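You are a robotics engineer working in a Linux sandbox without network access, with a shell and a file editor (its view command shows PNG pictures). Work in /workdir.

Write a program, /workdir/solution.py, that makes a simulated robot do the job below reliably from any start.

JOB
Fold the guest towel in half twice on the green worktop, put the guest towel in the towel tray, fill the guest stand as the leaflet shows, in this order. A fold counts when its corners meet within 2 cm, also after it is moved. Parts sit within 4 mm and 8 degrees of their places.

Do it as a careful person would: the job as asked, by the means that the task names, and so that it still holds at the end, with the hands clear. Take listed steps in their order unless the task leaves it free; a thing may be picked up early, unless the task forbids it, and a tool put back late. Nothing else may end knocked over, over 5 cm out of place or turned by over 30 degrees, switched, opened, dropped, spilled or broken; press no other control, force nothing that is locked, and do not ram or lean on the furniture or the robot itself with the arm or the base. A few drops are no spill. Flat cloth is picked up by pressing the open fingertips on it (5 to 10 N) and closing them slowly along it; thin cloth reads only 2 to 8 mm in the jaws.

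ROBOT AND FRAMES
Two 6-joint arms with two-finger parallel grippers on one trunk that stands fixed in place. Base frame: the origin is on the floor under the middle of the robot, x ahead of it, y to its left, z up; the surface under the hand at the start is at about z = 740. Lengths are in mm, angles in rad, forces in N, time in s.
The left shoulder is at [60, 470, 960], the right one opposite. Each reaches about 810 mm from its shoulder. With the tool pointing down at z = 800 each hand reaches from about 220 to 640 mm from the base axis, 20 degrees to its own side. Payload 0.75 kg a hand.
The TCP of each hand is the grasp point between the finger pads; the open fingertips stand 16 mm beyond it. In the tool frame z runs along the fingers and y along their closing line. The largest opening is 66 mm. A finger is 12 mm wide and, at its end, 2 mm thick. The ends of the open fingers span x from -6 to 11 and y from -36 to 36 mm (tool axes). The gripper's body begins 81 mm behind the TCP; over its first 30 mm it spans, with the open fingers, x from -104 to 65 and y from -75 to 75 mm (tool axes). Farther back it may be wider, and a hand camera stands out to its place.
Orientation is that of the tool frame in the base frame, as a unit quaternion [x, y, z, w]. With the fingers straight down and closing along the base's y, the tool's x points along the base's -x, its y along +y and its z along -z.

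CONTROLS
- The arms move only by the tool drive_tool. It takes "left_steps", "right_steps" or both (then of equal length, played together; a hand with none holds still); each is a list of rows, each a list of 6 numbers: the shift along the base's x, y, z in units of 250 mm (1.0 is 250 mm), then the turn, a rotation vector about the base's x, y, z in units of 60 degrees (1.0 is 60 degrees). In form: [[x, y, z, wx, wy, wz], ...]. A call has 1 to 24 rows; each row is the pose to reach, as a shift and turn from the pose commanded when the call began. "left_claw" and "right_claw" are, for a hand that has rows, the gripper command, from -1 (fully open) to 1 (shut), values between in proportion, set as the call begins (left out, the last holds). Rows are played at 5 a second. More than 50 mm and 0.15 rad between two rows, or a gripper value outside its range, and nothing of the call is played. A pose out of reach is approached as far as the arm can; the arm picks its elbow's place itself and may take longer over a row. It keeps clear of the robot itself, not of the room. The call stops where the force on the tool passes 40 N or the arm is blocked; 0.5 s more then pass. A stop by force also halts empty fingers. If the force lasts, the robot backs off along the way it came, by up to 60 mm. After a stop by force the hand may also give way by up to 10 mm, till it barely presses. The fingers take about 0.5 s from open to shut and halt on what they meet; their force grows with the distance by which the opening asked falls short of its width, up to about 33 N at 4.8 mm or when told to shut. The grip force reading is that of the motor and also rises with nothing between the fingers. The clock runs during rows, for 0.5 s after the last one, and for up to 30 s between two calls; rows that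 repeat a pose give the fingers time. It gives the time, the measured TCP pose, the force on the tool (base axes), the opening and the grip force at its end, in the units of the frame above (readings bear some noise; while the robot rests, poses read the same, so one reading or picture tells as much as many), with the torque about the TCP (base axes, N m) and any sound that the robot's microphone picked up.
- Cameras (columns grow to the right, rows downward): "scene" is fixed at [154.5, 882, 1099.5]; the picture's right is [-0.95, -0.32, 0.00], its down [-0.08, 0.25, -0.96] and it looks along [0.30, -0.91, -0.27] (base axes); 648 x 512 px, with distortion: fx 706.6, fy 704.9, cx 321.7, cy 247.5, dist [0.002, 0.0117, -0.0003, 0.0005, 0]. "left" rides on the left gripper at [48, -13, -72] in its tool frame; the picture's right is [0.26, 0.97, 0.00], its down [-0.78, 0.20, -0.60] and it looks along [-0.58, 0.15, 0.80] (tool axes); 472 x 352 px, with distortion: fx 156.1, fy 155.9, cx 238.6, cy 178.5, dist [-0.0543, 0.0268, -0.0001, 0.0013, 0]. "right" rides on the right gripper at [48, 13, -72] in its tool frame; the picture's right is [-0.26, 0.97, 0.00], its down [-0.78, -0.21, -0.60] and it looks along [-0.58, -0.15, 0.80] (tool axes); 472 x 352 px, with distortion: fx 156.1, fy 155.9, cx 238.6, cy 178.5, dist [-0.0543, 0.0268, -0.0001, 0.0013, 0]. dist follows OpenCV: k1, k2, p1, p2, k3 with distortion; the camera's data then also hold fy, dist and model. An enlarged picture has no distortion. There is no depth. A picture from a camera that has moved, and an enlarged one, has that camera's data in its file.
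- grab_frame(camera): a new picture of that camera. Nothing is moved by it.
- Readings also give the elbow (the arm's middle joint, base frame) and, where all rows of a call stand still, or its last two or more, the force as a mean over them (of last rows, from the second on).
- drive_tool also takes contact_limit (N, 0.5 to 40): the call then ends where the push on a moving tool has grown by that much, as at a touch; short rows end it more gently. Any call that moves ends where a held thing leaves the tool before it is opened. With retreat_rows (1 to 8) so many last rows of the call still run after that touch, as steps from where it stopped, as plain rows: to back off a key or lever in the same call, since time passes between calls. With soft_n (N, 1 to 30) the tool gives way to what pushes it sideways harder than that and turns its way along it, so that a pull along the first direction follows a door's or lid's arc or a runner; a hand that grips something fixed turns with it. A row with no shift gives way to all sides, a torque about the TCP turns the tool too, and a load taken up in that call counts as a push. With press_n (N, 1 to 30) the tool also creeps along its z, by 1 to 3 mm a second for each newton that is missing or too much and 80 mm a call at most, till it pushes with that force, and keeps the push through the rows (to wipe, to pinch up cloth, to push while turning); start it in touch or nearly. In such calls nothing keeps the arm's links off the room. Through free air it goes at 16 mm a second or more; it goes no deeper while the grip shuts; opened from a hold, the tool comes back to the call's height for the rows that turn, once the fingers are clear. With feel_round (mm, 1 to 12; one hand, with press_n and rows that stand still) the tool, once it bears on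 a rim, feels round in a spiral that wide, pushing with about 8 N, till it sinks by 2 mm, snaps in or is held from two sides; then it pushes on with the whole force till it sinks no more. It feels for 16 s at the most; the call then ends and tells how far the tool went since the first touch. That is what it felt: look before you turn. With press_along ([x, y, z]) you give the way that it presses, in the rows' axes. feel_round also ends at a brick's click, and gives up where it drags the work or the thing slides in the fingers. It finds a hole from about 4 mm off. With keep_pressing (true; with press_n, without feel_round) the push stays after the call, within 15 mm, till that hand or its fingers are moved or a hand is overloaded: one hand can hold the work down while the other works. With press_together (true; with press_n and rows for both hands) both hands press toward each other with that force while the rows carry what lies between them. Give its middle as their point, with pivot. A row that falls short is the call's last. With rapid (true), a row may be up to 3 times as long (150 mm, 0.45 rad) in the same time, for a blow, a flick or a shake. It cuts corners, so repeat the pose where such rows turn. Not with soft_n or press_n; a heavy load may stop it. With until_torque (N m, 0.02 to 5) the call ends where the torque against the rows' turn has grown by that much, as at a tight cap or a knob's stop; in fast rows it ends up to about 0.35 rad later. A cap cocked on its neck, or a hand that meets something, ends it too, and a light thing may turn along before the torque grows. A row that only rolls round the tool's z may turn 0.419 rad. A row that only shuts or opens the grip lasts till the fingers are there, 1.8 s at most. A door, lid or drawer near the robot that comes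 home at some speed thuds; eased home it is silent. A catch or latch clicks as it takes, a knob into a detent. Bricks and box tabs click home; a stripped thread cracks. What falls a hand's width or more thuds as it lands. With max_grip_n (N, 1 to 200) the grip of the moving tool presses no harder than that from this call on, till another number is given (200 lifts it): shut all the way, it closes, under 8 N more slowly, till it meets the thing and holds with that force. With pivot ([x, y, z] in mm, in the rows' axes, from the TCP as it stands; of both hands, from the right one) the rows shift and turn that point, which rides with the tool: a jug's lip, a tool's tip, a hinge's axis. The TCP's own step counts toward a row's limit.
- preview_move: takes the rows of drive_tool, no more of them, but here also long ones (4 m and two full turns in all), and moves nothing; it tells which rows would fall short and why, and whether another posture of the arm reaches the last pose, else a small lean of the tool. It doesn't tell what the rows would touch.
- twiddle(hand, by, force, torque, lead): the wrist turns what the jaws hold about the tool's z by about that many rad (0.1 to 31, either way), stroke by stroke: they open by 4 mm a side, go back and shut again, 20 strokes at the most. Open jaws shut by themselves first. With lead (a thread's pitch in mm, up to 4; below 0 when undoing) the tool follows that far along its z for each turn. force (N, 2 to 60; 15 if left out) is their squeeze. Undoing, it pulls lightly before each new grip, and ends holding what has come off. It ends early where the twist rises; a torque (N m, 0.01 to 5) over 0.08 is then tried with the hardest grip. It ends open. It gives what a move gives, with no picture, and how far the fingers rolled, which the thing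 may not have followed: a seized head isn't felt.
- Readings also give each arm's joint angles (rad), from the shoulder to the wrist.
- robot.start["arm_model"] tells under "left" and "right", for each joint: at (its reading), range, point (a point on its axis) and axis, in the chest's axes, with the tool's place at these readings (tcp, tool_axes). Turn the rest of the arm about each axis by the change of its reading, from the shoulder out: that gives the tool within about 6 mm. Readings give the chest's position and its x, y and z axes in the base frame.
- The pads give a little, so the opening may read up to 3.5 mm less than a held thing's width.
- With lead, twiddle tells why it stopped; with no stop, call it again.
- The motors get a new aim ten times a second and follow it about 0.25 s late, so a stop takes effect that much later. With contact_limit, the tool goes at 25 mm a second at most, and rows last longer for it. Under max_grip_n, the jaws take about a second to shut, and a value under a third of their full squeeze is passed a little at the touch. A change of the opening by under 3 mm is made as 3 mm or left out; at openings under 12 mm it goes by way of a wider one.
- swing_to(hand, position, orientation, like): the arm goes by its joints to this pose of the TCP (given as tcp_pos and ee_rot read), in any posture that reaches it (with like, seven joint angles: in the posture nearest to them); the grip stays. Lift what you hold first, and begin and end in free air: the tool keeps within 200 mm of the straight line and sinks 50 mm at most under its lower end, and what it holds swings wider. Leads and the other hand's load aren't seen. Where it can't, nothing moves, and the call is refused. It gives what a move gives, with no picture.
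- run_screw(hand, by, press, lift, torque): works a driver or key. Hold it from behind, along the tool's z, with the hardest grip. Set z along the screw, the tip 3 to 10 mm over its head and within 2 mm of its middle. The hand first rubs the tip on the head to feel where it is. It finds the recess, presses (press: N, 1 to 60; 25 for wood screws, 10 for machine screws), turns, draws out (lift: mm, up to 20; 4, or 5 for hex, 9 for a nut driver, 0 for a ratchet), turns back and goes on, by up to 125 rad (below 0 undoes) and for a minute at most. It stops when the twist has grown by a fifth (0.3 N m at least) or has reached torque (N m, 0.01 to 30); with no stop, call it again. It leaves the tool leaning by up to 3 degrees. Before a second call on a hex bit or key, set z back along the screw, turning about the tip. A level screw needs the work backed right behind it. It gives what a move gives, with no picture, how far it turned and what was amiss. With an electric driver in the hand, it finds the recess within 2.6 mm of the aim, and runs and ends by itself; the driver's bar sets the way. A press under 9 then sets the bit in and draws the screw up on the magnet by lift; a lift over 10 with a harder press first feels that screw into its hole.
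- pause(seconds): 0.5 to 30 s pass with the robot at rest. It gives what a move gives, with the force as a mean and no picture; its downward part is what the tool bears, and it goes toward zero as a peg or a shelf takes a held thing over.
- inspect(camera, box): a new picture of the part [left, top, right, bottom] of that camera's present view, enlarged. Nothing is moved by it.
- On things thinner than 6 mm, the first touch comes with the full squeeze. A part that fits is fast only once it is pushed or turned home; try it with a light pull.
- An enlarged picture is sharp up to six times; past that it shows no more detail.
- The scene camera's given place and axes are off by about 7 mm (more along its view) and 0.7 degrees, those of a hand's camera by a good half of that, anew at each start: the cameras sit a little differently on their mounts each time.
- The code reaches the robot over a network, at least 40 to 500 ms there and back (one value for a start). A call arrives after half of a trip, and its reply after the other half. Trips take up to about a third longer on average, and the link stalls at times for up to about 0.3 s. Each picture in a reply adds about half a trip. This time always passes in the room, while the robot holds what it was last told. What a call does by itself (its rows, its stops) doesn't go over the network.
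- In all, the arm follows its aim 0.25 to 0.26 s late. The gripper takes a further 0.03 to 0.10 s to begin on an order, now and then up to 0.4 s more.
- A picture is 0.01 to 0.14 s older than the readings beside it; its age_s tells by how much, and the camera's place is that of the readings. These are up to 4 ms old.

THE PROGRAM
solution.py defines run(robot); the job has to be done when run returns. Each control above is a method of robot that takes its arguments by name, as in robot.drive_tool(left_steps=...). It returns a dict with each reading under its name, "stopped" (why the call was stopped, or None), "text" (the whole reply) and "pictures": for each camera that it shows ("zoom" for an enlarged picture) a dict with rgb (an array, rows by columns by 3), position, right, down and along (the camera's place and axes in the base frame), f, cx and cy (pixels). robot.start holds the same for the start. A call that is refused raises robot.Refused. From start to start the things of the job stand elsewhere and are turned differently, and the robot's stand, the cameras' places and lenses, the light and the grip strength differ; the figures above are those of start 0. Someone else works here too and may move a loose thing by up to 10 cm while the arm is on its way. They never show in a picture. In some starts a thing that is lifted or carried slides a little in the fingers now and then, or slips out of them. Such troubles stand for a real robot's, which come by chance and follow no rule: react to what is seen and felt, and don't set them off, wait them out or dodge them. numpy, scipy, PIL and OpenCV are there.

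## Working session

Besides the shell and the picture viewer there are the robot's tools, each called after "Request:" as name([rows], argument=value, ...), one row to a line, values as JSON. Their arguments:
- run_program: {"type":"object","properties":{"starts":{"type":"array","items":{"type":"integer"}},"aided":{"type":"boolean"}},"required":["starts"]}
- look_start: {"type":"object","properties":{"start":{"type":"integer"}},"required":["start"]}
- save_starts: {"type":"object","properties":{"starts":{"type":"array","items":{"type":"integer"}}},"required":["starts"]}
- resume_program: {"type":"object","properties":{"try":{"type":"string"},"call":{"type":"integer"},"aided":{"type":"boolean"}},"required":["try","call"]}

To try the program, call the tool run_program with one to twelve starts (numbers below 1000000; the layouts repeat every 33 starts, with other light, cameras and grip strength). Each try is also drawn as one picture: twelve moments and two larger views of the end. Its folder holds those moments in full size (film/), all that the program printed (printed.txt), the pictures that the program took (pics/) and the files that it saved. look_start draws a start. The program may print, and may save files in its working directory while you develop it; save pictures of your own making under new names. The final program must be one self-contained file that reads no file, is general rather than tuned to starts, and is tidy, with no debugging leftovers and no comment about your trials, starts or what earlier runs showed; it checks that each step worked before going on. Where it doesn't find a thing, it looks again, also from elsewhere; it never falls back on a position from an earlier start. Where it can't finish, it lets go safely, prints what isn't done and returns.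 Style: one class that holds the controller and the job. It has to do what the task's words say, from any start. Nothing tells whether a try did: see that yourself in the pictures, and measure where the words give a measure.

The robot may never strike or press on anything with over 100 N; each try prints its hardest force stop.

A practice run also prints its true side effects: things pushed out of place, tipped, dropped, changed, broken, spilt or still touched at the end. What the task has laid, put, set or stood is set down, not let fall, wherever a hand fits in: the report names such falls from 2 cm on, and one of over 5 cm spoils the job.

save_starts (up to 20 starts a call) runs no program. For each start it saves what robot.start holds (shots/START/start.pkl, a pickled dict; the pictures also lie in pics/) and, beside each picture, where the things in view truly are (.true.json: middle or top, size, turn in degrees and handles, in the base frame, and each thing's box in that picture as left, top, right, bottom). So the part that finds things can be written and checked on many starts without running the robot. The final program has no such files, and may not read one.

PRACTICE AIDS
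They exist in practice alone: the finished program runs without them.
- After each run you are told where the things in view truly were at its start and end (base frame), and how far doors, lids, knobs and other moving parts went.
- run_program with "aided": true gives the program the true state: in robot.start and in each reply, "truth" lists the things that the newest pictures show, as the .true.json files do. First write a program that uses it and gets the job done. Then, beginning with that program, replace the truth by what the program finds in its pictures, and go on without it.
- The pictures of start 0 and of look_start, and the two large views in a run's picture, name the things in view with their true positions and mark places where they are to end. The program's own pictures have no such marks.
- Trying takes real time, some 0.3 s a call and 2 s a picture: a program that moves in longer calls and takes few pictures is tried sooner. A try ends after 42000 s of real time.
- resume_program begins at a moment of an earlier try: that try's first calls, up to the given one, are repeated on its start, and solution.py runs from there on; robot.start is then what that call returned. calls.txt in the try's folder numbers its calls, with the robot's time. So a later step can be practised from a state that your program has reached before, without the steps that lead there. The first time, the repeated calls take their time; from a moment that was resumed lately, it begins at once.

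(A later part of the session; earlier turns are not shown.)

```bash
cd /workdir; cat src/00_head.py src/10_motion.py
```

```text
"""Folds the guest towel twice, lays it in the tray and fills the guest stand."""
import re
from types import SimpleNamespace as Bag

import cv2
import numpy as np
from scipy import ndimage
from scipy.spatial.transform import Rotation

Trouble = RuntimeError         # a step that didn't work and may be tried again

HANDS = ("left", "right")
SIDES = {"left": 1, "right": -1}
OTHER = {"left": "right", "right": "left"}
UP = np.array([0.0, 0.0, 1.0])
TABLE = 740.0                  # height of the worktop
CLOTH = TABLE + 4.0            # height of the towel lying flat

# The towel, and how it is handled
LONG, SHORT = 400.0, 280.0
HALVED, QUARTERED = (201.0, 301.0), (204.0, 145.0)  # its outline from above, folded once and twice
TRAY_INSIDE = (101.0, 131.0)   # half the tray's inner size
TOWEL_TRIES = 10
INSET = 22.0                   # from a corner to where the fingers take a hem
HANGERS = {hand: np.array([385.0, 80.0 * side, 1385.0]) for hand, side in SIDES.items()}  # where it is let hang
BENCH_GRIPS = [  # grips that the folds need: hand, place from the towel's middle, whether crosswise, roll and tilt
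    ("left", (-95, 112), False, 0.1, 0.38), ("right", (-80, -118), False, 0.1, 0.38), ("left", (90, 115), True, 0.2, 0.38),
    ("right", (-75, 135), True, 0.2, 0.3), ("right", (-60, 142), True, 0.3, 0.2),
]

# The arm
JOINTS = [0, 1, 3, 4, 5, 6]    # the readings that belong to real joints
HAND_LENGTH = 200.0            # wrist to TCP
ARM_LENGTH = 606.0             # shoulder to wrist, stretched
ARM_REACH = 582.0              # the part of that which is used
TIP = 16.0                     # fingertips beyond the TCP
OPEN = 66.0
JOINT_PLAY = np.array([2.0, 19.0, 6.0, 2.2, 1.5, 1.5]) / 1000
TILTS = np.arange(0, 0.8, 0.11)  # leans with which a part may be held
STEEP = np.array([0.62, 0.7])  # leans with which a fallen part is taken, to be stood up
ASIDE = (0, 1.2, 1.6, 1.9, 2.3, 2.7, 3.0, 3.3, 3.6, 3.9)  # how far from the aim a part is tried, one time after the other
PART_GRIP, FULL_GRIP = 22, 200
BEAM_FRONT, BEAM_TOP = 178.0, 872.0  # the robot's low crossbeam, with a margin

# How far the readings may be from the truth. For an arm: joint offsets, sag of shoulder, elbow and wrist,
# shift and turn of the hand, shift of the base. For the scene camera: shift and turn.
ARM_DOUBT = np.r_[.012, .02, .03, .03, .05, .04, .015, .015, .03, 2.5, 1.5, 1.5, .007, .007, .007, 2, 2, 2]
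SCENE_DOUBT = np.r_[6, 6, 6, .009, .009, .009]
CAMERA_SLOTS = {"left": np.arange(18), "right": np.arange(18, 36), "scene": np.arange(36, 42)}

# Colours, as stretches of (log red/green, log blue/green) measured from the worktop's green
COLOURS = {
    "green": ((-.04, -.04), (.01, .01)), "pale": ((.14, .17), (.18, -.01)), "lime": ((-.02, -.24), (-.1, -.5)),
    "teal": ((-.35, .14), (-1.1, .14)), "blue": ((-.05, .45), (-.55, .78)), "purple": ((.32, .45), (.6, .85)),
    "red": ((.75, .04), (1.4, -.08)), "orange": ((.56, -.1), (.85, -.6)), "wood": ((.36, -.28), (.55, -.85)),
    "yellow": ((.28, -.6), (.42, -1.8)),
}
LABEL = {name: i for i, name in enumerate([*COLOURS, "dark", "hidden"])}

# The view from above: its corner, its cells and their size
MAP_CORNER, MAP_SHAPE, CELL = np.array([90.0, -900.0]), (400, 840), 2.0
MAP_POINTS = np.indices(MAP_SHAPE).transpose(1, 2, 0) * CELL + MAP_CORNER

# Where the left and the right hand look from: place, yaw and tilt
SURVEY = [
    (((410, 370, 980), 0.3, 0.45), ((370, -90, 990), 0.7, 0.35)),
    (((340, 90, 980), -0.7, 0.35), ((440, -400, 980), -0.2, 0.5)),
    (((320, 220, 970), -0.1, 0.0), ((320, -170, 970), 0.2, 0.0)),
]
FURTHER_LOOKS = [
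    (((300, 520, 950), 0.3, 0.0), ((500, -130, 930), 0.9, 0.45)),
    (((500, 150, 930), -0.6, 0.4), ((300, -500, 960), -0.3, 0.0)),
    (((480, 430, 930), -0.5, 0.3), ((290, -30, 930), 0.4, 0.1)),
]


def unit(v):
    v = np.asarray(v, float)
    return v / (np.linalg.norm(v, axis=-1, keepdims=True) + 1e-12)


def length(v):
    return np.linalg.norm(v, axis=-1)


def turn(rotvec):
    return cv2.Rodrigues(np.asarray(rotvec, float))[0]


def rotvec(matrix):
    return Rotation.from_matrix(matrix).as_rotvec()


def heading(angle):
    return np.array([np.cos(angle), np.sin(angle), 0.0])


def bearing(v):
    return np.arctan2(v[1], v[0])


def wrap(angle, period=2 * np.pi):
    return (angle + period / 2) % period - period / 2


def at(xy, z):
    return np.array([xy[0], xy[1], z], float)


def tool_axes(yaw, tilt=0.0, toward=None):
    """Fingers down, camera facing `yaw`, then leaned by `tilt` toward a heading."""
    toward = yaw if toward is None else toward
    return turn(heading(toward - np.pi / 2) * tilt) @ turn(UP * yaw) @ np.diag([-1.0, 1.0, -1.0])


def ring(z, radius, half=(0, 0), middle=(0, 0)):
    """A level circle, or with `half` a rectangle with rounded corners."""
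    angles = (np.arange(32) + 0.5) * np.pi / 16
    spokes = np.c_[np.cos(angles), np.sin(angles)]
    return np.c_[middle + spokes * radius + np.sign(spokes) * half, np.full(32, float(z))]


def solid(low, high, radius, half=(0, 0), top_radius=None, rounding=0.0):
    """Points whose hull is an upright cylinder, cone or box, its lower and upper edges rounded."""
    steps = np.unique(np.array([(0.08, 0.62), (0.62, 0.08)]) * rounding, axis=0)
    return np.vstack([ring(low + rise, radius - inset, half) for rise, inset in steps]
                     + [ring(high - drop, (top_radius or radius) - inset, half) for drop, inset in steps[::-1]])


def project(view, points):
    seen = (points - view.pos) @ view.rot.T
    return seen[..., :2] / np.maximum(seen[..., 2:], 5.0) * view.focal + view.centre


def on_level(view, pixels, z):
    """Where the rays through these pixels meet the height z."""
    flat = (np.asarray(pixels, float) - view.centre) / view.focal
    rays = np.concatenate([flat, np.ones_like(flat[..., :1])], -1) @ view.rot
    return view.pos + rays * (z - view.pos[2]) / np.minimum(rays[..., 2:], -1e-3)


def to_cells(points):
    return (np.asarray(points)[..., :2] - MAP_CORNER) / CELL


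def from_cells(cells):
    return np.asarray(cells) * CELL + MAP_CORNER


def sample(image, pixels, smooth=False, outside=0):
    pixels = np.asarray(pixels, np.float32)
    return cv2.remap(image, pixels, None, cv2.INTER_LINEAR if smooth else cv2.INTER_NEAREST,
                     borderMode=cv2.BORDER_CONSTANT, borderValue=outside)


def paint(shape, outlines):
    """A mask of the convex hulls of these sets of (column, row) points."""
    mask = np.zeros(shape, np.uint8)
    for points in outlines:
        hull = cv2.convexHull(np.round(np.clip(points, -4000, 4000) * 8).astype(np.int32))
        cv2.fillConvexPoly(mask, hull, 1, shift=3)
    return mask > 0


def grow(mask, cells):
    return cv2.distanceTransform((~mask).astype(np.uint8), cv2.DIST_L2, 5) <= cells


def largest(mask):
    patches, _ = ndimage.label(mask)
    return mask & (patches == np.argmax(np.r_[0, np.bincount(patches.ravel())[1:]]))


def box_points(xs, ys, zs):
    return np.stack(np.meshgrid(xs, ys, zs), -1).reshape(-1, 3)


FINGER_POINTS = 84


def hand_shape(opening):
    """Points on the fingers, the rail, the camera and the block opposite it, in the tool frame."""
    across, outside, depth = box_points((-1, 0, 1), (0, 1), np.arange(0, 80, 13.0)).T
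    finger = np.c_[across * (6 + 0.36 * depth), opening / 2 + outside * (2.5 + 0.37 * depth), TIP - depth]
    return np.vstack([finger, finger * [1, -1, 1], box_points((-32, 0, 32), np.linspace(-76, 76, 9), -81),
                      box_points((42, 65), (-28, 0, 28), (-60, -85)), box_points((-65, -90, -115), (-27, 0, 27), -92)])


def miniature(colour, x, *blends):
    return dict(colours=[colour], trim=["pale", "dark"], blends=list(blends), glossy=True,
                pieces=[solid(0, 58, 13, rounding=2.6), solid(55, 75, 10.1, rounding=1.4)],
                seat=("stand", x, 39.3, POCKET_FLOOR), pinch=(45, 14))


# The stand's pockets, in its own frame (x to the right, y to the back), and the things on the worktop. The parts
# are listed in the leaflet's order, each with its seat (on what, and where), its pinch (how high on the part
# and how far up the fingers) and its lead (how far to aim beyond a seat of which only the near rim shows).
POCKET_FLOOR, STAND_TOP = 8.0, 22.0
POCKETS = [ring(20.4, 13.8, middle=(x, 39.3)) for x in (-78, -26, 26, 78)] + [
    ring(20.4, 25.1, middle=(-68, -27)), ring(20.4, 22.1, middle=(72, -27)), ring(20.4, 3, (14.4, 24.4), (4.3, -27))]
THINGS = {
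    "stand": dict(colours=["wood"], pieces=[solid(0.4, STAND_TOP, 0.5, (103.1, 62.1))], pockets=POCKETS, turns=True,
                  load=["blue", "yellow", "red", "purple", "lime", "pale", "teal", "dark"]),
    "tray": dict(colours=["pale"], pieces=[solid(2.6, 25, 12, (90, 120), 15)], turns=True, load=["orange"]),
    "blue miniature": miniature("blue", -78, "teal"),
    "yellow miniature": miniature("yellow", -26, "wood"),
    "red miniature": miniature("red", 26, "orange"),
    "purple miniature": miniature("purple", 78),
    "soap": dict(colours=["lime"], pieces=[solid(0, 28, 4.6, (11.4, 21.4), rounding=4.6)], turns=True,
                 seat=("stand", 4.3, -27, POCKET_FLOOR), pinch=(24, 5)),
    "tumbler": dict(colours=["pale", "dark"], pieces=[solid(0, 71.6, 23.1, top_radius=25.3)],
                    seat=("stand", -68, -27, POCKET_FLOOR), pinch=(56, 12), lead=0.6),
    "cotton pot": dict(colours=["pale"], trim=["dark"], pieces=[solid(0.2, 41.7, 20.9, top_radius=21.3)],
                       seat=("stand", 72, -27, POCKET_FLOOR), pinch=(31, 9), lead=0.5),
    "tumbler cover": dict(colours=["teal"], pieces=[solid(0.3, 13.7, 28.1, top_radius=28.3)],
                          seat=("tumbler", 0, 0, 62.0), pinch=(9, 4.5), lead=1.3),
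    "pot lid": dict(colours=["dark"], trim=["pale"], pieces=[solid(0, 13.7, 23.8)],
                    seat=("cotton pot", 0, 0, 32.0), pinch=(9, 4.5), lead=1.7),
}
PARTS = [name for name, form in THINGS.items() if "seat" in form]


class Job:
    def __init__(self, robot):
        self.robot = robot
        self.state = robot.start
        self.arms = {hand: self.read_arm(hand) for hand in HANDS}
        self.things = {}
        for i, (name, form) in enumerate(THINGS.items()):
            form = {"trim": [], "blends": [], "load": [], "pockets": [], "glossy": False, "lead": 0.0, **form}
            self.things[name] = Bag(name=name, slots=42 + 3 * i + np.arange(3), base=TABLE, moves=0,
                                    known=False, seated=False, upset=False, **form)
            self.set_shape(self.things[name], lying=False)
        self.held = {}
        # One estimate for the errors of the readings and the places (x, y, turn) of the things
        doubt = np.r_[ARM_DOUBT, ARM_DOUBT, SCENE_DOUBT, np.ones(3 * len(THINGS))]
        self.estimate, self.spread = np.zeros(len(doubt)), np.diag(doubt ** 2)
        self.green = {}
        self.ground = self.bench = None
        self.extra_bite = 0.0  # how much more cloth than usual the fingers take for the second fold

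    # ------------------------------------------------------------------ kinematics

    def read_arm(self, hand):
        model = self.robot.start["arm_model"][hand]
        chest = np.array(self.robot.start["chest position"])
        points = np.array(model["point"])[JOINTS] + chest
        return Bag(zero=np.array(model["at"])[JOINTS], points=points, shoulder=points[1],
                   axes=unit(np.array(model["axis"])[JOINTS]), limits=np.array(model["range"])[JOINTS],
                   tcp=np.array(model["tcp"]) + chest, tool=turn(rotvec(np.array(model["tool_axes"]).T)),
                   lag=np.zeros(6), mount=np.zeros(3), looked_from=None, unreached=[])

    def chain(self, hand, q):
        """Pose of the TCP at these joint angles, and its Jacobian."""
        arm = self.arms[hand]
        rot, shift = np.eye(3), np.zeros(3)
        axes, points = np.empty((6, 3)), np.empty((6, 3))
        for i in range(6):
            axes[i], points[i] = rot @ arm.axes[i], rot @ arm.points[i] + shift
            rot = rot @ turn(arm.axes[i] * (q[i] - arm.zero[i]))
            shift = points[i] - rot @ arm.points[i]
        tcp = rot @ arm.tcp + shift
        return tcp, rot @ arm.tool, np.vstack([np.cross(axes, tcp - points).T, axes.T])

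    @staticmethod
    def solve(hand, pos, rot, q, chain):
        q = np.array(q, float)
        for _ in range(25):
            p, r, jac = chain(hand, q)
            scale = np.array([1, 1, 1, 200, 200, 200.0])
            miss = np.r_[pos - p, rotvec(rot @ r.T)] * scale
            if length(miss) < 0.02:
                break
            jac = jac * scale[:, None]
            step = np.linalg.solve(jac.T @ jac + 25 * np.eye(6), jac.T @ miss)
            q += step * min(1.0, 0.3 / np.abs(step).max())
            q[2] = max(q[2], 0.5)
        return q

    def joints(self, hand):
        """The joint readings, sharpened with the finer reading of the TCP."""
        q = np.array(self.state[hand + "_joint angles"])[JOINTS]
        pos, _, jac = self.chain(hand, q)
        miss = np.array(self.state[hand + "_tcp_pos"]) - pos
        return q + jac[:3].T @ np.linalg.solve(jac[:3] @ jac[:3].T + 400 * np.eye(3), miss)

    @staticmethod
    def error_model(rot, jac):
        """The shift and turn of the hand for each of the arm's errors."""
        hinges = jac[:, [1, 2, 4]]
        load = (hinges[2] - 100 * np.cross(hinges[3:].T, rot[:, 2])[:, 2]) / [400, 300, 100]
        return np.hstack([jac, hinges * load, np.kron(np.eye(2), rot), np.eye(6)[:, :3]])

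    def true_chain(self, hand, q):
        pos, rot, jac = self.chain(hand, q)
        error = self.error_model(rot, jac) @ self.estimate[CAMERA_SLOTS[hand]]
        return pos + error[:3], turn(error[3:]) @ rot, jac

    def pose(self, hand):
        return self.true_chain(hand, self.joints(hand))[:2]

    def width(self, hand):
        return self.state[hand + "_gripper_width"]

    def stretch(self, hand, pos, rot):
        return length(pos - HAND_LENGTH * rot[..., 2] - self.arms[hand].shoulder)

    def reaches(self, hand, pos, rot, most=ARM_REACH):
        """Whether the arm gets to these poses, clear of its own shoulder and of the crossbeam."""
        arm = pos - HAND_LENGTH * rot[..., 2] - self.arms[hand].shoulder
        points = pos[..., None, :] + hand_shape(OPEN)[FINGER_POINTS:] @ np.swapaxes(rot, -1, -2)
        able = (length(arm) <= most) & (length(arm[..., :2]) >= 160) & (pos[..., 0] > BEAM_FRONT + 25)
        for failed_pos, failed_rot in self.arms[hand].unreached:
            able &= (length(pos - failed_pos) > 25) | (np.abs(rot - failed_rot).max((-1, -2)) > 0.3)
        return able & ((points[..., 0] > BEAM_FRONT) | (points[..., 2] > BEAM_TOP)).all(-1)

    def wrist_bend(self, hand, pos, rot):
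        """How far the tool points below the forearm's line. Near zero the wrist can't steer."""
        arm = pos - HAND_LENGTH * rot[..., 2] - self.arms[hand].shoulder
        slope = np.arcsin(unit(arm)[..., 2]) - np.arccos(np.minimum(length(arm) / ARM_LENGTH, 1))
        return slope - np.arctan2(rot[..., 2, 2], (rot[..., :2, 2] * unit(arm[..., :2])).sum(-1))

    def outward(self, hand, pos):
        return bearing(pos[:2] - self.arms[hand].shoulder[:2])

    # ------------------------------------------------------------------ motion

    def call(self, control, **arguments):
        try:
            reply = getattr(self.robot, control)(**arguments)
        except self.robot.Refused as refusal:
            raise Trouble(f"{control} was refused: {refusal}") from refusal
        if "clock" in reply:
            self.state = reply
        return reply

    def plan_rows(self, paths, pace):
        """Poses along the waypoints, as many for each hand, at most `pace` mm apart."""
        here = {hand: self.pose(hand) for hand in paths}
        rows = {hand: [] for hand in paths}
        for stage in zip(*paths.values()):
            legs = {}
            for hand, (pos, rot) in zip(paths, stage):
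                rot = here[hand][1] if rot is None else rot
                legs[hand] = (*here[hand], pos - here[hand][0], rotvec(rot @ here[hand][1].T))
                here[hand] = (pos, rot)
            count = max(max(length(leg[2]) / pace, length(leg[3]) / 0.11) for leg in legs.values())
            count = max(1, int(np.ceil(count - 0.05)))
            for hand, (pos, rot, shift, spin) in legs.items():
                rows[hand] += [(pos + shift * k / count, turn(spin * k / count) @ rot) for k in range(1, count + 1)]
        return rows

    def commands(self, hand, poses):
        """Rows for these poses, each joint led by the slack that its friction eats."""
        arm = self.arms[hand]
        q = turned_at = self.joints(hand)
        lag = arm.lag.copy()
        base_pos, base_rot, _ = self.chain(hand, q + lag)
        rows, lags = [], []
        for pos, rot in poses:
            q = self.solve(hand, pos, rot, q, self.true_chain)
            q[5] = np.clip(q[5], *0.97 * arm.limits[5])
            play = JOINT_PLAY.copy()
            play[1] *= 0.3 + 0.7 * length((pos - 140 * rot[:, 2] - arm.shoulder)[:2]) / 480
            moved = np.abs(q - turned_at) > 0.0012
            lag = np.where(moved, np.sign(q - turned_at) * play, lag)
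            turned_at = np.where(moved, q, turned_at)
            p, r, _ = self.chain(hand, q + lag)
            rows.append(np.r_[(p - base_pos) / 250, rotvec(r @ base_rot.T) / np.radians(60)])
            lags.append(lag)
        return np.array(rows), lags

    def follow(self, paths, pace=30.0, hold=0, grip=None, **options):
        """Moves one or both hands through true poses."""
        paths = self.plan_rows(paths, pace)
        poses, shorts = {hand: rows + rows[-1:] * hold for hand, rows in paths.items()}, 0
        while True:
            planned = {hand: self.commands(hand, rows[:20]) for hand, rows in poses.items()}
            steps = np.stack([np.vstack([np.zeros(6), rows]) for rows, _ in planned.values()])
            gaps = np.diff(steps, axis=1)
            parts = np.ceil(np.maximum(length(gaps[..., :3]) * 250 / 48, length(gaps[..., 3:]) * np.radians(60) / 0.14)
                            .max(0) + 1e-6).astype(int)
            used = max(1, int((np.cumsum(parts) <= 24).sum()))
            arguments = dict(options)
            for hand, rows in zip(planned, steps):
                rows = [rows[i] + (rows[i + 1] - rows[i]) * (k + 1) / parts[i] for i in range(used) for k in range(parts[i])]
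                arguments[hand + "_steps"] = np.round(rows[:24], 5).tolist()
                if grip and hand in grip:
                    arguments[hand + "_claw"] = float(np.clip(1 - 2 * grip[hand] / OPEN, -1, 1))
            reply = self.call("drive_tool", **arguments)
            short = re.search(r"out of reach.*?row (\d+).*?short by ([\d.]+) mm.*", reply["text"])
            if short:
                used, shorts = min(used, int((np.cumsum(parts) < int(short[1])).sum()) + 1), shorts + 1
            for hand in planned:
                self.arms[hand].lag = np.zeros(6) if reply["stopped"] or short else planned[hand][1][used - 1]
            poses = {hand: rows[used:] for hand, rows in poses.items()}
            if reply["stopped"]:
                raise Trouble(reply["stopped"])
            if short and (float(short[2]) > (30 if poses[hand] else 15) or shorts > 10):
                if len(paths) == 1:
                    self.arms[hand].unreached.append(paths[hand][-1])
                raise Trouble("a pose is out of reach")
            if not poses[hand]:
                return

    def move(self, hand, *waypoints, rot=None, grip=None, **options):
        self.follow({hand: [(np.array(p, float), rot) for p in waypoints]},
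                    grip=None if grip is None else {hand: grip}, **options)

    def route(self, hand, pos, rot, height):
        """Waypoints up to a height, across and down to a pose, round the shoulder and within the wrist's roll."""
        start, start_rot = self.pose(hand)
        ends = [(at(start, max(start[2], height)), start_rot), (at(pos, max(pos[2], height)), rot)]
        middle = (ends[0][0] + ends[1][0]) / 2
        middle[0] = max(middle[0], min(320, middle[0] + 0.3 * length(start - pos)))
        yaws, tilts = [], []
        for p, r in ends:
            yaws.append(wrap(bearing(r[:, 1] + np.cross(UP, -r[:, 0])) - np.pi / 2 - self.outward(hand, p)))
            tilts.append(np.arccos(-r[2, 2]))
        if abs(yaws[0] - yaws[1]) > 1.2:
            half_way = tool_axes(self.outward(hand, middle) + np.mean(yaws), np.mean(tilts))
        else:
            half_way = turn(rotvec(rot @ start_rot.T) / 2) @ start_rot
        stages = [(ends[0], height - start[2] > 3), ((middle, half_way), length(start - pos) > 60 or abs(yaws[0] - yaws[1]) > 1.2),
                  (ends[1], height - pos[2] > 3), ((pos, rot), True)]
        return [self.within_reach(hand, *stage) for stage, needed in stages if needed]

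    def within_reach(self, hand, pos, rot, least=0.0):
        """The pose, leaned outward about the TCP as far as the arm needs. High up it keeps more in reserve."""
        axis, most = np.cross(heading(self.outward(hand, pos)), UP), ARM_REACH + np.interp(pos[2], (1100, 1300), (8, -15))
        for lean in np.arange(least, 1.3, 0.03):
            if self.stretch(hand, pos, turn(axis * lean) @ rot) <= most:
                break
        return pos, turn(axis * lean) @ rot

    def steerable(self, hand, pos, rot):
        """The pose, leaned inward till the wrist can steer or outward till the arm reaches."""
        return self.within_reach(hand, pos, rot, min(self.wrist_bend(hand, pos, rot) - 0.22, 0))

    def travel(self, goals, height=TABLE + 130, hold=2, **options):
        height = max([height] + [TABLE + 105 + held.thing.pinch[0] for held in self.held.values()])
        routes = {hand: self.route(hand, *goal, height) for hand, goal in goals.items()}
        count = max(map(len, routes.values()))
        self.follow({hand: way + way[-1:] * (count - len(way)) for hand, way in routes.items()},
                    **{"pace": 45, "hold": hold, **options})

    def rest(self, *hands):
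        """Takes the hands out of the way, each to its own side."""
        goals = {hand: (np.array([290, 430 * SIDES[hand], 1000.0]), tool_axes(0, 0.1)) for hand in hands}
        for hand in hands:
            if self.joints(hand)[4] < 0 or self.joints(hand)[2] < 0.25:
                self.unwind(hand)
        goals = {hand: goal for hand, goal in goals.items() if length(goal[0] - self.pose(hand)[0]) > 25}
        if goals:
            self.travel(goals, grip={hand: OPEN for hand in goals if hand not in self.held})

    def unwind(self, hand):
        """Swings an arm that is stretched out, or whose wrist has flipped over, back into its usual posture."""
        if self.pose(hand)[0][2] < TABLE + 150:
            self.call("drive_tool", **{hand + "_steps": [[0, 0, 0.1 * row, 0, 0, 0] for row in range(1, 6)]})
        self.call("swing_to", hand=hand, position=[300, 400 * SIDES[hand], 1080], orientation=[0, 1, 0, 0],
                  like=[0.2, -0.4, 0, 2.0, 0, 1.4, 0.2])
        self.arms[hand].lag = np.zeros(6)

    def nudged(self, hand, pos, rot, beyond):
        """A pose close to a nearby one that spares the big joints small moves, in which they would stick and jump.

        The wrist makes up for them, so that the point `beyond` mm under the TCP still gets to its place.
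        """
        q = self.joints(hand)
        here, here_rot, jac = self.true_chain(hand, q)
        spin, lever, scale = rotvec(rot @ here_rot.T), -beyond * UP, np.array([1, 1, 0.3, 35, 35, 35])
        miss = np.r_[pos - here + np.cross(spin, lever), spin] * scale
        jac = np.vstack([jac[:3] + np.cross(jac[3:].T, lever).T, jac[3:]]) * scale[:, None]
        step = np.linalg.lstsq(jac, miss, 1e-3)[0]
        going_on = step[1] * self.arms[hand].lag[1] > 0
        free = np.abs(step) >= [0.006, 0.0015 if going_on else 0.005, 0.012, 0, 0, 0]
        step[:] = 0
        step[free] = np.linalg.lstsq(jac[:, free], miss, 1e-3)[0]
        return self.true_chain(hand, q + step)[:2]

    def settle(self, goals, within=1.0, tries=3, beyond=TIP, **options):
        """Corrects until the point `beyond` mm under each TCP rests where these poses would have it."""
        for _ in range(tries):
            off = {}
            for hand, (pos, rot) in goals.items():
                here, here_rot = self.pose(hand)
                spin = rotvec(rot @ here_rot.T)
                if length((pos - here - np.cross(spin, beyond * UP)) * [1, 1, 0.4]) > within or length(spin) > 0.05:
                    off[hand] = [self.nudged(hand, pos, rot, beyond) if length(spin) < 0.1 else (pos, rot)]
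            if not off:
                return
            self.follow(off, **{"pace": 5, "hold": 1, **options})

    def stay(self, hands, rows=2, grip=None, shifts=None, **options):
        """A call whose rows stand still, after a small shift at the most: for the fingers, or for pressing."""
        for hand in hands:
            options[hand + "_steps"] = [np.r_[shifts[hand] / 250 if shifts else np.zeros(3), 0, 0, 0].tolist()] * rows
            if grip is not None:
                options[hand + "_claw"] = float(np.clip(1 - 2 * grip / OPEN, -1, 1))
        return self.call("drive_tool", **options)
```

```bash
cd /workdir; cat src/20_vision.py
```

```text
    # ------------------------------------------------------------------ pictures

    def picture(self, camera, box=None):
        if box is None:
            return self.develop(camera, self.call("grab_frame", camera=camera)["pictures"][camera])
        return self.develop(camera, self.call("inspect", camera=camera, box=[int(v) for v in box])["pictures"]["zoom"])

    def develop(self, camera, picture):
        """A picture without distortion, its colours named, with what places its camera."""
        focal = np.array([picture["f"], picture.get("fy", picture["f"])])
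        view = Bag(camera=camera, focal=focal, centre=np.array([picture["cx"], picture["cy"]]), jitter=np.zeros(6),
                   told_pos=np.array(picture["position"], float), seen=set(),
                   told_rot=turn(rotvec(np.array([picture[axis] for axis in ("right", "down", "along")]))))
        rgb = picture["rgb"].astype(np.float32)
        if "dist" in picture:
            matrix = np.array([[focal[0], 0, view.centre[0]], [0, focal[1], view.centre[1]], [0, 0, 1]])
            rgb = cv2.undistort(rgb, matrix, np.array(picture["dist"], float))
        light = np.log(cv2.GaussianBlur(rgb, (0, 0), 0.8) + 3)
        tone = np.dstack([light[..., 0] - light[..., 1], light[..., 2] - light[..., 1], light.mean(2)])
        green = self.worktop_green(view, tone)
        view.tone = tone - green
        view.labels = self.name_colours(view.tone)
        red, mid, blue = np.exp(light - np.r_[green[0], 0, green[1]] - green[2]).astype(np.float32).transpose(2, 0, 1)
        view.mix = np.dstack([red - mid, blue - mid, (red + mid + blue) / 3])
        view.lever = np.zeros((6, len(self.estimate)))
        if camera in HANDS:
            view.joints = self.joints(camera)
            view.pivot, view.tool, jac = self.chain(camera, view.joints)
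            view.told_pos += view.tool @ self.arms[camera].mount
            view.lever[:, CAMERA_SLOTS[camera]] = self.error_model(view.tool, jac)
        else:
            view.pivot = view.told_pos
            view.lever[:, CAMERA_SLOTS[camera]] = np.eye(6)
        return self.aim(view)

    def aim(self, view, estimate=None):
        error = view.lever @ (self.estimate if estimate is None else estimate) + view.jitter
        spin = turn(error[3:])
        view.rot, view.pos = view.told_rot @ spin.T, view.pivot + error[:3] + spin @ (view.told_pos - view.pivot)
        return view

    def worktop_green(self, view, tone):
        """The worktop's tone in this picture. At first it is the commonest one in front of the robot."""
        if view.camera not in self.green:
            told = Bag(pos=view.told_pos, rot=view.told_rot, focal=view.focal, centre=view.centre)
            grid = np.stack(np.meshgrid(np.arange(300, 620, 12.0), np.arange(-400, 400, 12.0), TABLE), -1)[:, :, 0]
            tones = sample(tone, project(told, grid)).reshape(-1, 3)
            tones = tones[tones[:, 2] > 3.9]
            self.green[view.camera] = tones[(length(tones[:, None, :2] - tones[:, :2]) < 0.04).sum(1).argmax()]
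        tones, green = tone[::3, ::3].reshape(-1, 3), self.green[view.camera]
        for reach in (0.7, 0.5, 0.5):
            alike = (np.abs(tones - green) < (0.05, 0.05, reach)).all(1)
            if alike.mean() > 0.04:
                green = np.median(tones[alike], 0)
        return green

    @staticmethod
    def name_colours(tone):
        hue = tone[..., :2]
        gaps = []
        for first, last in np.array(list(COLOURS.values()), np.float32):
            along = np.clip((hue - first) @ (last - first) / ((last - first) ** 2).sum(), 0, 1)
            gaps.append(((hue - first - along[..., None] * (last - first)) ** 2).sum(-1))
        labels = np.argmin(gaps, 0).astype(np.uint8)
        limit = np.select([labels == LABEL["pale"], labels == LABEL["green"]], [-0.42, -0.95], -1.5)
        dark = tone[..., 2] < limit
        labels[dark] = LABEL["dark"]
        patches, _ = ndimage.label(cv2.morphologyEx(dark.astype(np.uint8), cv2.MORPH_OPEN, np.ones((4, 4))))
        rim = np.unique(np.r_[patches[1], patches[-2], patches[:, 1], patches[:, -2]])
        labels[grow(np.isin(patches, rim[rim > 0]), 1.5)] = LABEL["hidden"]
        return labels

    @staticmethod
    def from_above(view, z=TABLE):
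        """The picture's colour labels on the map, as if all lay at height z."""
        ground = np.c_[view.rot[:, :2] * CELL, view.rot @ (at(MAP_CORNER, z) - view.pos)]
        seen = np.indices(MAP_SHAPE).transpose(1, 2, 0) @ ground[:, :2].T + ground[:, 2]
        pixels = seen[..., :2] / np.maximum(seen[..., 2:], 1e-3) * view.focal + view.centre
        return sample(view.labels, np.clip(pixels, -9, 9000), outside=LABEL["hidden"])

    def find_mount(self, hand, sightings):
        """Where the hand's camera really sits, from the fingertips' corners at several openings."""
        rays, offsets = [], []
        for view, opening in sightings:
            rot, pos = view.told_rot @ view.tool, (view.told_pos - view.pivot) @ view.tool
            told = Bag(rot=rot, pos=pos, focal=view.focal, centre=view.centre)
            rows, columns = np.nonzero(grow(view.labels == LABEL["hidden"], 3) & (view.tone[..., 2] < -0.75))
            pixels = np.c_[columns, rows]
            for side in (-1, 1):
                corner = np.array([6.0, side * (opening / 2 + 0.3), TIP])
                outward = np.array([-0.6 * side, -0.8])
                near = pixels[length(pixels - project(told, corner)) < 0.11 * view.focal[0]]
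                if len(near):
                    pixel = near[np.argmax(near @ outward)] + 0.5 * outward
                    ray = unit(np.r_[(pixel - view.centre) / view.focal, 1.0] @ rot)
                    rays.append(np.eye(3) - np.outer(ray, ray))
                    offsets.append(rays[-1] @ (corner - pos))
        shift, trust = np.zeros(3), np.ones(len(rays))
        for scale in (4, 2, 1, 0.7, 0.7):
            shift = np.linalg.solve(np.tensordot(trust, rays, 1) + 0.003 * np.eye(3), trust @ offsets)
            trust = 1 / (1 + (length(rays @ shift - offsets) / scale) ** 2) ** 2
        self.arms[hand].mount += shift
        for view, _ in sightings:
            view.told_pos += view.tool @ shift
        return trust.sum() > 0.55 * 2 * len(sightings)

    # ------------------------------------------------------------------ finding things

    @staticmethod
    def set_shape(thing, lying):
        """Takes the thing to stand upright, or to lie on its side with its top toward its own y."""
        form = THINGS[thing.name]
        thing.lying, thing.turns, thing.pieces, thing.pinch = lying, lying or "turns" in form, form["pieces"], form.get("pinch")
        if lying:
            radius = thing.pieces[0][:, 0].max()
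            thing.pieces = [(piece - UP * thing.pinch[0]) @ turn([np.pi / 2, 0, 0]) + UP * radius for piece in thing.pieces]
            thing.pinch = (radius + 1, 6)
        thing.size = np.abs(np.vstack(thing.pieces)).max(0) + 0.4

    def place_of(self, thing, estimate=None):
        x, y, yaw = (self.estimate if estimate is None else estimate)[thing.slots]
        return np.array([x, y, thing.base]), turn(UP * yaw)

    def assume(self, thing, place, doubt):
        self.estimate[thing.slots] = *place.pos[:2], place.yaw
        self.spread[thing.slots], self.spread[:, thing.slots] = 0, 0
        self.spread[thing.slots, thing.slots] = np.square([doubt, doubt, doubt / 40])
        thing.base, thing.known = place.pos[2], True

    @staticmethod
    def lose(thing):
        """Notes that a thing has to be looked for, and that a tall one may have fallen over."""
        thing.known, thing.base, thing.upset = False, TABLE, thing.lying or thing.size[2] > 60

    def reseat(self):
        """Takes the parts in the stand to be where the stand has them."""
        for thing in self.things.values():
            if thing.seated:
                self.assume(thing, self.seat_of(thing), 1.5)

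    def shows(self, view, thing):
        """Whether the picture has the thing's colours where it is thought to be."""
        pos, rot = self.place_of(thing)
        labels = view.labels[paint(view.labels.shape, [project(view, pos + piece @ rot.T) for piece in thing.pieces])]
        own, alike = (np.isin(labels, [LABEL[name] for name in names]).sum()
                      for names in (thing.colours, thing.colours + thing.trim + thing.blends + thing.load))
        return min(own / 0.2, alike / 0.65) >= (labels != LABEL["hidden"]).sum() - 20

    @staticmethod
    def match(view, above, thing, guess, yaws):
        """Slides the thing's outline over the map near a guess. Returns its best score and place."""
        def worth(*values):
            table = np.full(len(LABEL), values[0], np.float32)
            for names, value in zip((thing.trim + thing.blends + thing.load, thing.colours, ["green"], ["hidden"]), values[1:]):
                table[[LABEL[name] for name in names]] = value
            return table

        best = (-1.0, None)
        for yaw in yaws:
            shadows = [to_cells(on_level(view, project(view, at(guess, thing.base) + piece @ turn(UP * yaw).T), TABLE))
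                       for piece in thing.pieces]
            low = np.vstack(shadows).min(0).astype(int) - 6
            size = np.vstack(shadows).max(0).astype(int) + 7 - low
            if size.max() > 260:
                break
            inside = paint(size, [(shadow - low)[:, ::-1] for shadow in shadows])
            around = grow(inside, 5) & ~grow(inside, 1)
            slack = 8 + size.max() // 5
            window = sample(above, (np.indices(size + 2 * slack).T + low - slack)[..., ::-1], outside=LABEL["hidden"]).T
            scores = sum(cv2.matchTemplate(table[window], (mask * share / mask.sum()).astype(np.float32), cv2.TM_CCORR)
                         for table, mask, share in ((worth(-0.3, 0.5, 1, -1, 0), inside, 0.65),
                                                    (worth(0, -0.1, -1, 1, 0), around, 0.35)))
            cell = np.array(np.unravel_index(scores.argmax(), scores.shape))
            if scores.max() > best[0]:
                shrink = 1 - (thing.base + thing.size[2] / 2 - TABLE) / (view.pos[2] - TABLE)
                best = (scores.max(), np.r_[guess[:2] + (cell - slack) * CELL * shrink, yaw])
        return best

    def spot(self, view, above, thing):
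        """The best match of a thing among the patches of its colour."""
        mask = np.isin(above, [LABEL[name] for name in thing.colours]).astype(np.uint8)
        mask = cv2.morphologyEx(mask, cv2.MORPH_OPEN, np.ones((3, 3)))
        _, _, stats, middles = cv2.connectedComponentsWithStats(mask)
        points = np.vstack(thing.pieces)
        width, depth, height = np.ptp(points, axis=0)
        best = (-1.0, None)
        for area, middle in zip(stats[1:, 4] * CELL ** 2, from_cells(middles[1:, ::-1])):
            rise = (thing.base + height / 2 - TABLE) / (view.pos[2] - TABLE)
            slope = length(middle - view.pos[:2]) / (view.pos[2] - TABLE)
            expected = (width * depth + width * height * slope) / (1 - rise) ** 2
            if rise > 0.7 or slope > 3.5 or not 0.15 < area / expected < 2.5:
                continue
            guess = middle + (view.pos[:2] - middle) * rise
            found = self.match(view, above, thing, guess, np.arange(-np.pi, np.pi * thing.lying, 0.2) if thing.turns else [0.0])
            if found[0] > 0.3:
                yaws = found[1][2] + np.arange(-0.12, 0.13, 0.04) if thing.turns else np.zeros(1)
                yaws = np.r_[yaws, yaws + np.pi] if thing.lying else yaws
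                best = max(best, self.match(view, above, thing, found[1], yaws), key=lambda pair: pair[0])
        return best

    def spot_either_way(self, view, above, thing):
        """Spots a thing and, if it may have fallen over, tells whether it stands or lies."""
        found = self.spot(view, above, thing)
        if thing.upset:
            self.set_shape(thing, not thing.lying)
            other = self.spot(view, above, thing)
            print("   either", len(self.robot.log), thing.name, thing.lying, "%.2f %.2f" % (other[0], found[0]), fmt(other[1]), fmt(found[1]))  # DEBUG
            if other[0] > max(found[0] + 0.05 * thing.known, 0.66):
                thing.known = False
                return other
            self.set_shape(thing, not thing.lying)
        return found

    @staticmethod
    def edges(view, thing, pos, rot, reach, cover, lenience=0.0):
        """Searches across the thing's outline for its edges in the picture.

        Returns the outline's points in the thing's frame, their normals in the picture, the pixels of their
        edges, which of them are rims of pockets, and the share of the visible outline that was found.
        """
        pieces = thing.pieces
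        if thing.seated and thing.seat[0] == "stand":
            pieces = [np.c_[piece[:, :2], np.maximum(piece[:, 2], STAND_TOP - POCKET_FLOOR)] for piece in pieces]
        hulls = [project(view, pos + piece @ rot.T) for piece in pieces]
        points, normals, pocket = [], [], []
        for i, piece in enumerate(pieces + thing.pockets):
            pixels = project(view, pos + piece @ rot.T)
            order = cv2.convexHull(pixels.astype(np.float32), returnPoints=False)[:, 0]
            order = np.r_[order, order[0]]
            sides = np.diff(pixels[order], axis=0)
            way = np.r_[0, np.cumsum(length(sides) + 1e-9)]
            stops = np.linspace(0, way[-1], int(np.clip(way[-1] / 3, 12, 40 if i else 90)), endpoint=False)
            local = np.stack([np.interp(stops, way, column) for column in piece[order].T], 1)
            outward = unit(sides[np.searchsorted(way, stops, "right") - 1] @ [[0, -1], [1, 0]])
            if i < len(hulls) > 1:
                beside = project(view, pos + local @ rot.T) + outward
                clear = ~sample(paint(view.labels.shape, hulls[:i] + hulls[i + 1:]).astype(np.uint8), beside[None])[0]\
                    .astype(bool)
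                local, outward = local[clear], outward[clear]
            points.append(local), normals.append(outward), pocket.append(np.full(len(local), i >= len(hulls)))
        points, normals, pocket = np.vstack(points), np.vstack(normals), np.concatenate(pocket)
        pixels = project(view, pos + points @ rot.T)
        steps = np.arange(-reach - 3, reach + 3.1, 0.5)
        lines = pixels[:, None] + steps[:, None] * normals[:, None]
        mix, labels = sample(view.mix, lines, True), sample(view.labels, lines, outside=LABEL["hidden"])
        blocked = labels == LABEL["hidden"]
        if cover is not None:
            blocked |= sample(cover.astype(np.uint8), lines) > 0
        own = np.isin(labels, [LABEL[name] for name in thing.colours + thing.trim])
        alike = own | np.isin(labels, [LABEL[name] for name in thing.blends])
        change = (mix[:, 8:-4] - mix[:, 4:-8]) / (mix[..., 2].mean(1) + 0.05)[:, None, None]
        strength = np.where(pocket[:, None], 0.6 * change[..., 2], length(change * [1, 1, 0.35]))
        free = ~(blocked[:, :-12] | blocked[:, 6:-6] | blocked[:, 12:])
        peaks = (strength == ndimage.maximum_filter1d(strength, 3, axis=1)) & alike[:, 1:-11] & free
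        peaks[:, [0, -1]] = False
        worth = strength * peaks * np.where(own[:, 11:-1] == pocket[:, None], 1, lenience)
        best = (worth * (1 - 0.5 * (steps[6:-6] / reach) ** 2)).argmax(1).clip(1, len(steps) - 14)
        before, peak, after = (strength[np.arange(len(best)), best + k] for k in (-1, 0, 1))
        found = worth[np.arange(len(best)), best] > 0.045
        offset = steps[6:-6][best] + 0.25 * (after - before) / np.maximum(2 * peak - before - after, 1e-6)
        return Bag(points=points[found], normals=normals[found], pocket=pocket[found],
                   pixels=(pixels + offset[:, None] * normals)[found],
                   share=found.sum() / max(free[:, len(steps) // 2 - 6].sum(), 1))

    @staticmethod
    def edge_misses(view, edges, pos, rot):
        """How far the edges lie outside the outline in mm, and how that falls as its points shift."""
        points = pos + edges.points @ rot.T
        seen = (points - view.pos) @ view.rot.T
        scale = np.maximum(seen[:, 2], 5.0) / view.focal[0]
        misses = ((edges.pixels - project(view, points)) * edges.normals).sum(1) * scale
        slopes = np.c_[edges.normals, -(edges.normals * seen[:, :2]).sum(1) / np.maximum(seen[:, 2], 5.0)] @ view.rot
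        return points, misses, slopes, np.hypot(0.35 * scale, 0.25)

    def study(self, view, search=()):
        """Fits the things' outlines in a picture, and so corrects their places and the camera's."""
        self.reseat()
        above = self.from_above(self.aim(view))
        size = len(self.estimate)
        prior = np.r_[self.estimate, np.zeros(6)]
        spread = np.zeros((size + 6, size + 6))
        spread[:size, :size] = self.spread
        spread[size:, size:] = np.diag(np.square([.3, .3, .3, .001, .001, .001])) * (view.camera in HANDS or 0.01)
        if view.camera in HANDS:
            arm, joints = self.arms[view.camera], CAMERA_SLOTS[view.camera][:6]
            if arm.looked_from is not None:
                spread[joints, joints] += 0.003 ** 2 * min(length(view.joints - arm.looked_from), 1.5)
            arm.looked_from = view.joints
        spotted = self.spot_all(view, above, search)
        for name, place in spotted.items():
            thing = self.things[name]
            if not thing.known:
                prior[thing.slots] = place
                spread[thing.slots], spread[:, thing.slots] = 0, 0
                spread[thing.slots, thing.slots] = 50 ** 2, 50 ** 2, 0.3 ** 2
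            elif thing.turns:
                place[2] = prior[thing.slots[2]] + wrap(place[2] - prior[thing.slots[2]], np.pi * (1 + thing.lying))
        things = [thing for thing in self.things.values() if thing.name in spotted or thing.known]
        state, jumps = prior.copy(), {name: 20.0 for name in spotted}
        for stage, reach in enumerate((3.5, 3.0, 2.0, 1.5)):
            places = {thing.name: self.place_of(thing, state) for thing in things}
            if stage == 0:
                places.update({name: (at(p, self.things[name].base), turn(UP * p[2])) for name, p in spotted.items()})
            found = self.all_edges(view, [t for t in things if stage > 1 or t.name in spotted], places, reach)
            for k in range(6 if stage == 0 else 3):
                state, after = self.adjust(view, found, state, prior, spread, jumps, 0 if stage + k < 4 else 1)
        self.estimate, self.spread = state[:size], after[:size, :size]
        for name, edges in found.items():
            if edges.fit > 0.5:
                self.things[name].known = True
                view.seen.add(name)
        view.fitted = found  # DEBUG
        return view

    def spot_all(self, view, above, names):
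        spotted = {}
        busy = [held.thing.name for held in self.held.values()]
        matches = {name: self.spot_either_way(view, above, self.things[name]) for name in names
                   if name not in busy and not self.things[name].seated}
        for name, (score, place) in sorted(matches.items(), key=lambda item: -item[1][0]):
            thing = self.things[name]
            near = place is not None and length(place[:2] - self.estimate[thing.slots[:2]]) < (130 if thing.load else 45)
            near = near and thing.turns * abs(wrap(place[2] - self.estimate[thing.slots[2]], np.pi)) < 0.45
            needed = 0.5 if near else 0.75 if thing.known else 0.66
            if score > needed and all(length(place[:2] - other[:2]) > 22 for other in spotted.values()):
                spotted[name] = place
        return spotted

    def all_edges(self, view, things, places, reach):
        shadows = {name: [project(view, pos + piece @ rot.T) for piece in self.things[name].pieces]
                   for name, (pos, rot) in places.items() if (pos - view.pos) @ view.rot[2] > 60}
        found = {}
        for thing in things:
            if thing.name in shadows:
                pos, rot = places[thing.name]
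                cover = paint(view.labels.shape, [shadow for name in shadows for shadow in shadows[name]
                                                  if name not in (thing.name, "stand", "tray")])
                pixel = view.focal[0] / length(pos - view.pos)
                edges = self.edges(view, thing, pos, rot, np.ceil(reach * np.clip(1.6 * pixel, 1, 3)), cover)
                if len(edges.points) >= 8 and edges.share > 0.4:
                    found[thing.name] = edges
        return found

    def adjust(self, view, found, state, prior, spread, jumps, strict):
        """One Gauss-Newton step. A thing that disagrees with the rest is taken to have been moved."""
        size = len(self.estimate)
        spread, lever = spread.copy(), np.c_[view.lever, np.eye(6)]
        information, pull = np.zeros_like(spread), np.zeros(size + 6)
        for name, edges in found.items():
            thing = self.things[name]
            pos, rot = self.place_of(thing, state)
            points, misses, slopes, noise = self.edge_misses(view, edges, pos, rot)
            rows = -np.c_[slopes, np.cross(points - view.pivot - lever[:3] @ state, slopes)] @ lever
            rows[:, thing.slots] = np.c_[slopes[:, :2], np.cross(points - pos, slopes)[:, 2] * thing.turns]
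            swell = np.c_[edges.pocket, ~edges.pocket] * noise[:, None]
            weights = min(1.0, (60 if thing.pockets else 14) / len(misses)) / noise ** 2
            if strict:
                close = 1 / (1 + ((misses - np.median(misses)) / noise / 2) ** 2) ** 2
                edges.fit = edges.share * (close > 0.25).mean()
                weights = weights * close
            weights = np.diag(weights) - (weights[:, None] * swell) @ np.linalg.solve(
                swell.T @ (weights[:, None] * swell) + np.eye(2) / 2, swell.T * weights)
            information += rows.T @ weights @ rows
            pull += rows.T @ weights @ (misses + rows @ (state - prior))
            spread[thing.slots, thing.slots] += jumps.setdefault(name, 2.0) ** 2 * np.array([1, 1, 4e-4])
        gain = np.linalg.inv(np.eye(size + 6) + information @ spread)
        force = gain @ pull
        for name in found:
            jumps[name] = max(0.3 * jumps[name] ** 2 * length(force[self.things[name].slots] * [1, 1, 0.02]), 0.05)
        state = prior + spread @ force
        view.jitter = state[size:]
        self.aim(view, state[:size])
        after = spread @ gain
        return state, (after + after.T) / 2

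    @staticmethod
    def held_pose(held, slip):
        """The part's pose in the tool frame, once it has slipped forward, sideways and up, and turned on the pads."""
        rot = turn([0, held.tilt + slip[3], 0]) @ np.diag([-1.0, 1.0, -1.0]) @ turn(UP * held.yaw)
        pinch = held.pinch + turn([0, held.tilt, 0]) @ (slip[:3] * [-1, 1, -1])
        return pinch - held.thing.pinch[0] * rot[:, 2], rot

    def fit_held(self, view, held):
        """Finds how the part sits between the fingers, and hides it in the picture."""
        inner = Bag(**{**vars(view), "pos": (view.told_pos - view.pivot) @ view.tool, "rot": view.told_rot @ view.tool})
        fingers = hand_shape(self.width(view.camera))[:FINGER_POINTS].reshape(2, -1, 3)
        cover = paint(view.labels.shape, [project(inner, finger[finger[:, 2] > -40]) for finger in fingers])
        if held.thing.colours == ["dark"]:
            inner.labels = np.where(view.labels == LABEL["hidden"], LABEL["dark"], view.labels).astype(np.uint8)
        doubt, axes = np.array([0.8, 0.5, 2, 0.015, 0.25]), turn([0, held.tilt, 0]) * [-1, 1, -1]
        fits = []
        for slide, swing in box_points((0, -7, 7), (0, -0.2, 0.2, -0.45, 0.45), 0)[:, :2]:
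            slip = held.slip + [0, 0, slide, swing, 0]
            for reach in (7, 4, 2):
                edges = self.edges(inner, held.thing, *self.held_pose(held, slip), reach, cover, 0.6)
                for scale in (reach, reach / 2):
                    pos, rot = self.held_pose(held, slip)
                    points, misses, slopes, noise = self.edge_misses(inner, edges, pos, rot)
                    swings = np.cross(points - pos - held.thing.pinch[0] * rot[:, 2], slopes)[:, 1]
                    rows, misses = np.c_[slopes @ axes, swings, np.ones(len(misses))], misses - slip[4]
                    close = 1 / (1 + (misses / noise / scale) ** 2) ** 2
                    weighted = rows.T * close / noise ** 2 * min(1, 20 / max(len(misses), 1))
                    firmness = 1 / (doubt ** 2 + 0.25 * slip ** 2)
                    slip = slip + np.linalg.solve(weighted @ rows + np.diag(firmness), weighted @ misses - slip * firmness)
            jump = length((slip - held.slip)[:4] * [1, 1, 1, 40])
            fits.append((edges.share * np.sqrt(close).sum() / max(len(close), 12) - 0.005 * jump, slip, jump))
        score, slip, jump = max(fits, key=lambda fit: fit[0])
        held.debug = (slip, 0, 0, score)  # DEBUG
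        if score > (0.58 if held.thing.glossy else min(0.25 + 0.025 * jump, 0.42)):
            held.slip = slip
            held.pos, held.rot = self.held_pose(held, slip)
        outline = [project(inner, held.pos + piece @ held.rot.T) for piece in held.thing.pieces]
        view.labels[grow(paint(view.labels.shape, outline), 2)] = LABEL["hidden"]

    def look(self, hand, search=()):
        view = self.picture(hand)
        if hand in self.held:
            self.fit_held(view, self.held[hand])
        return self.study(view, search)
```

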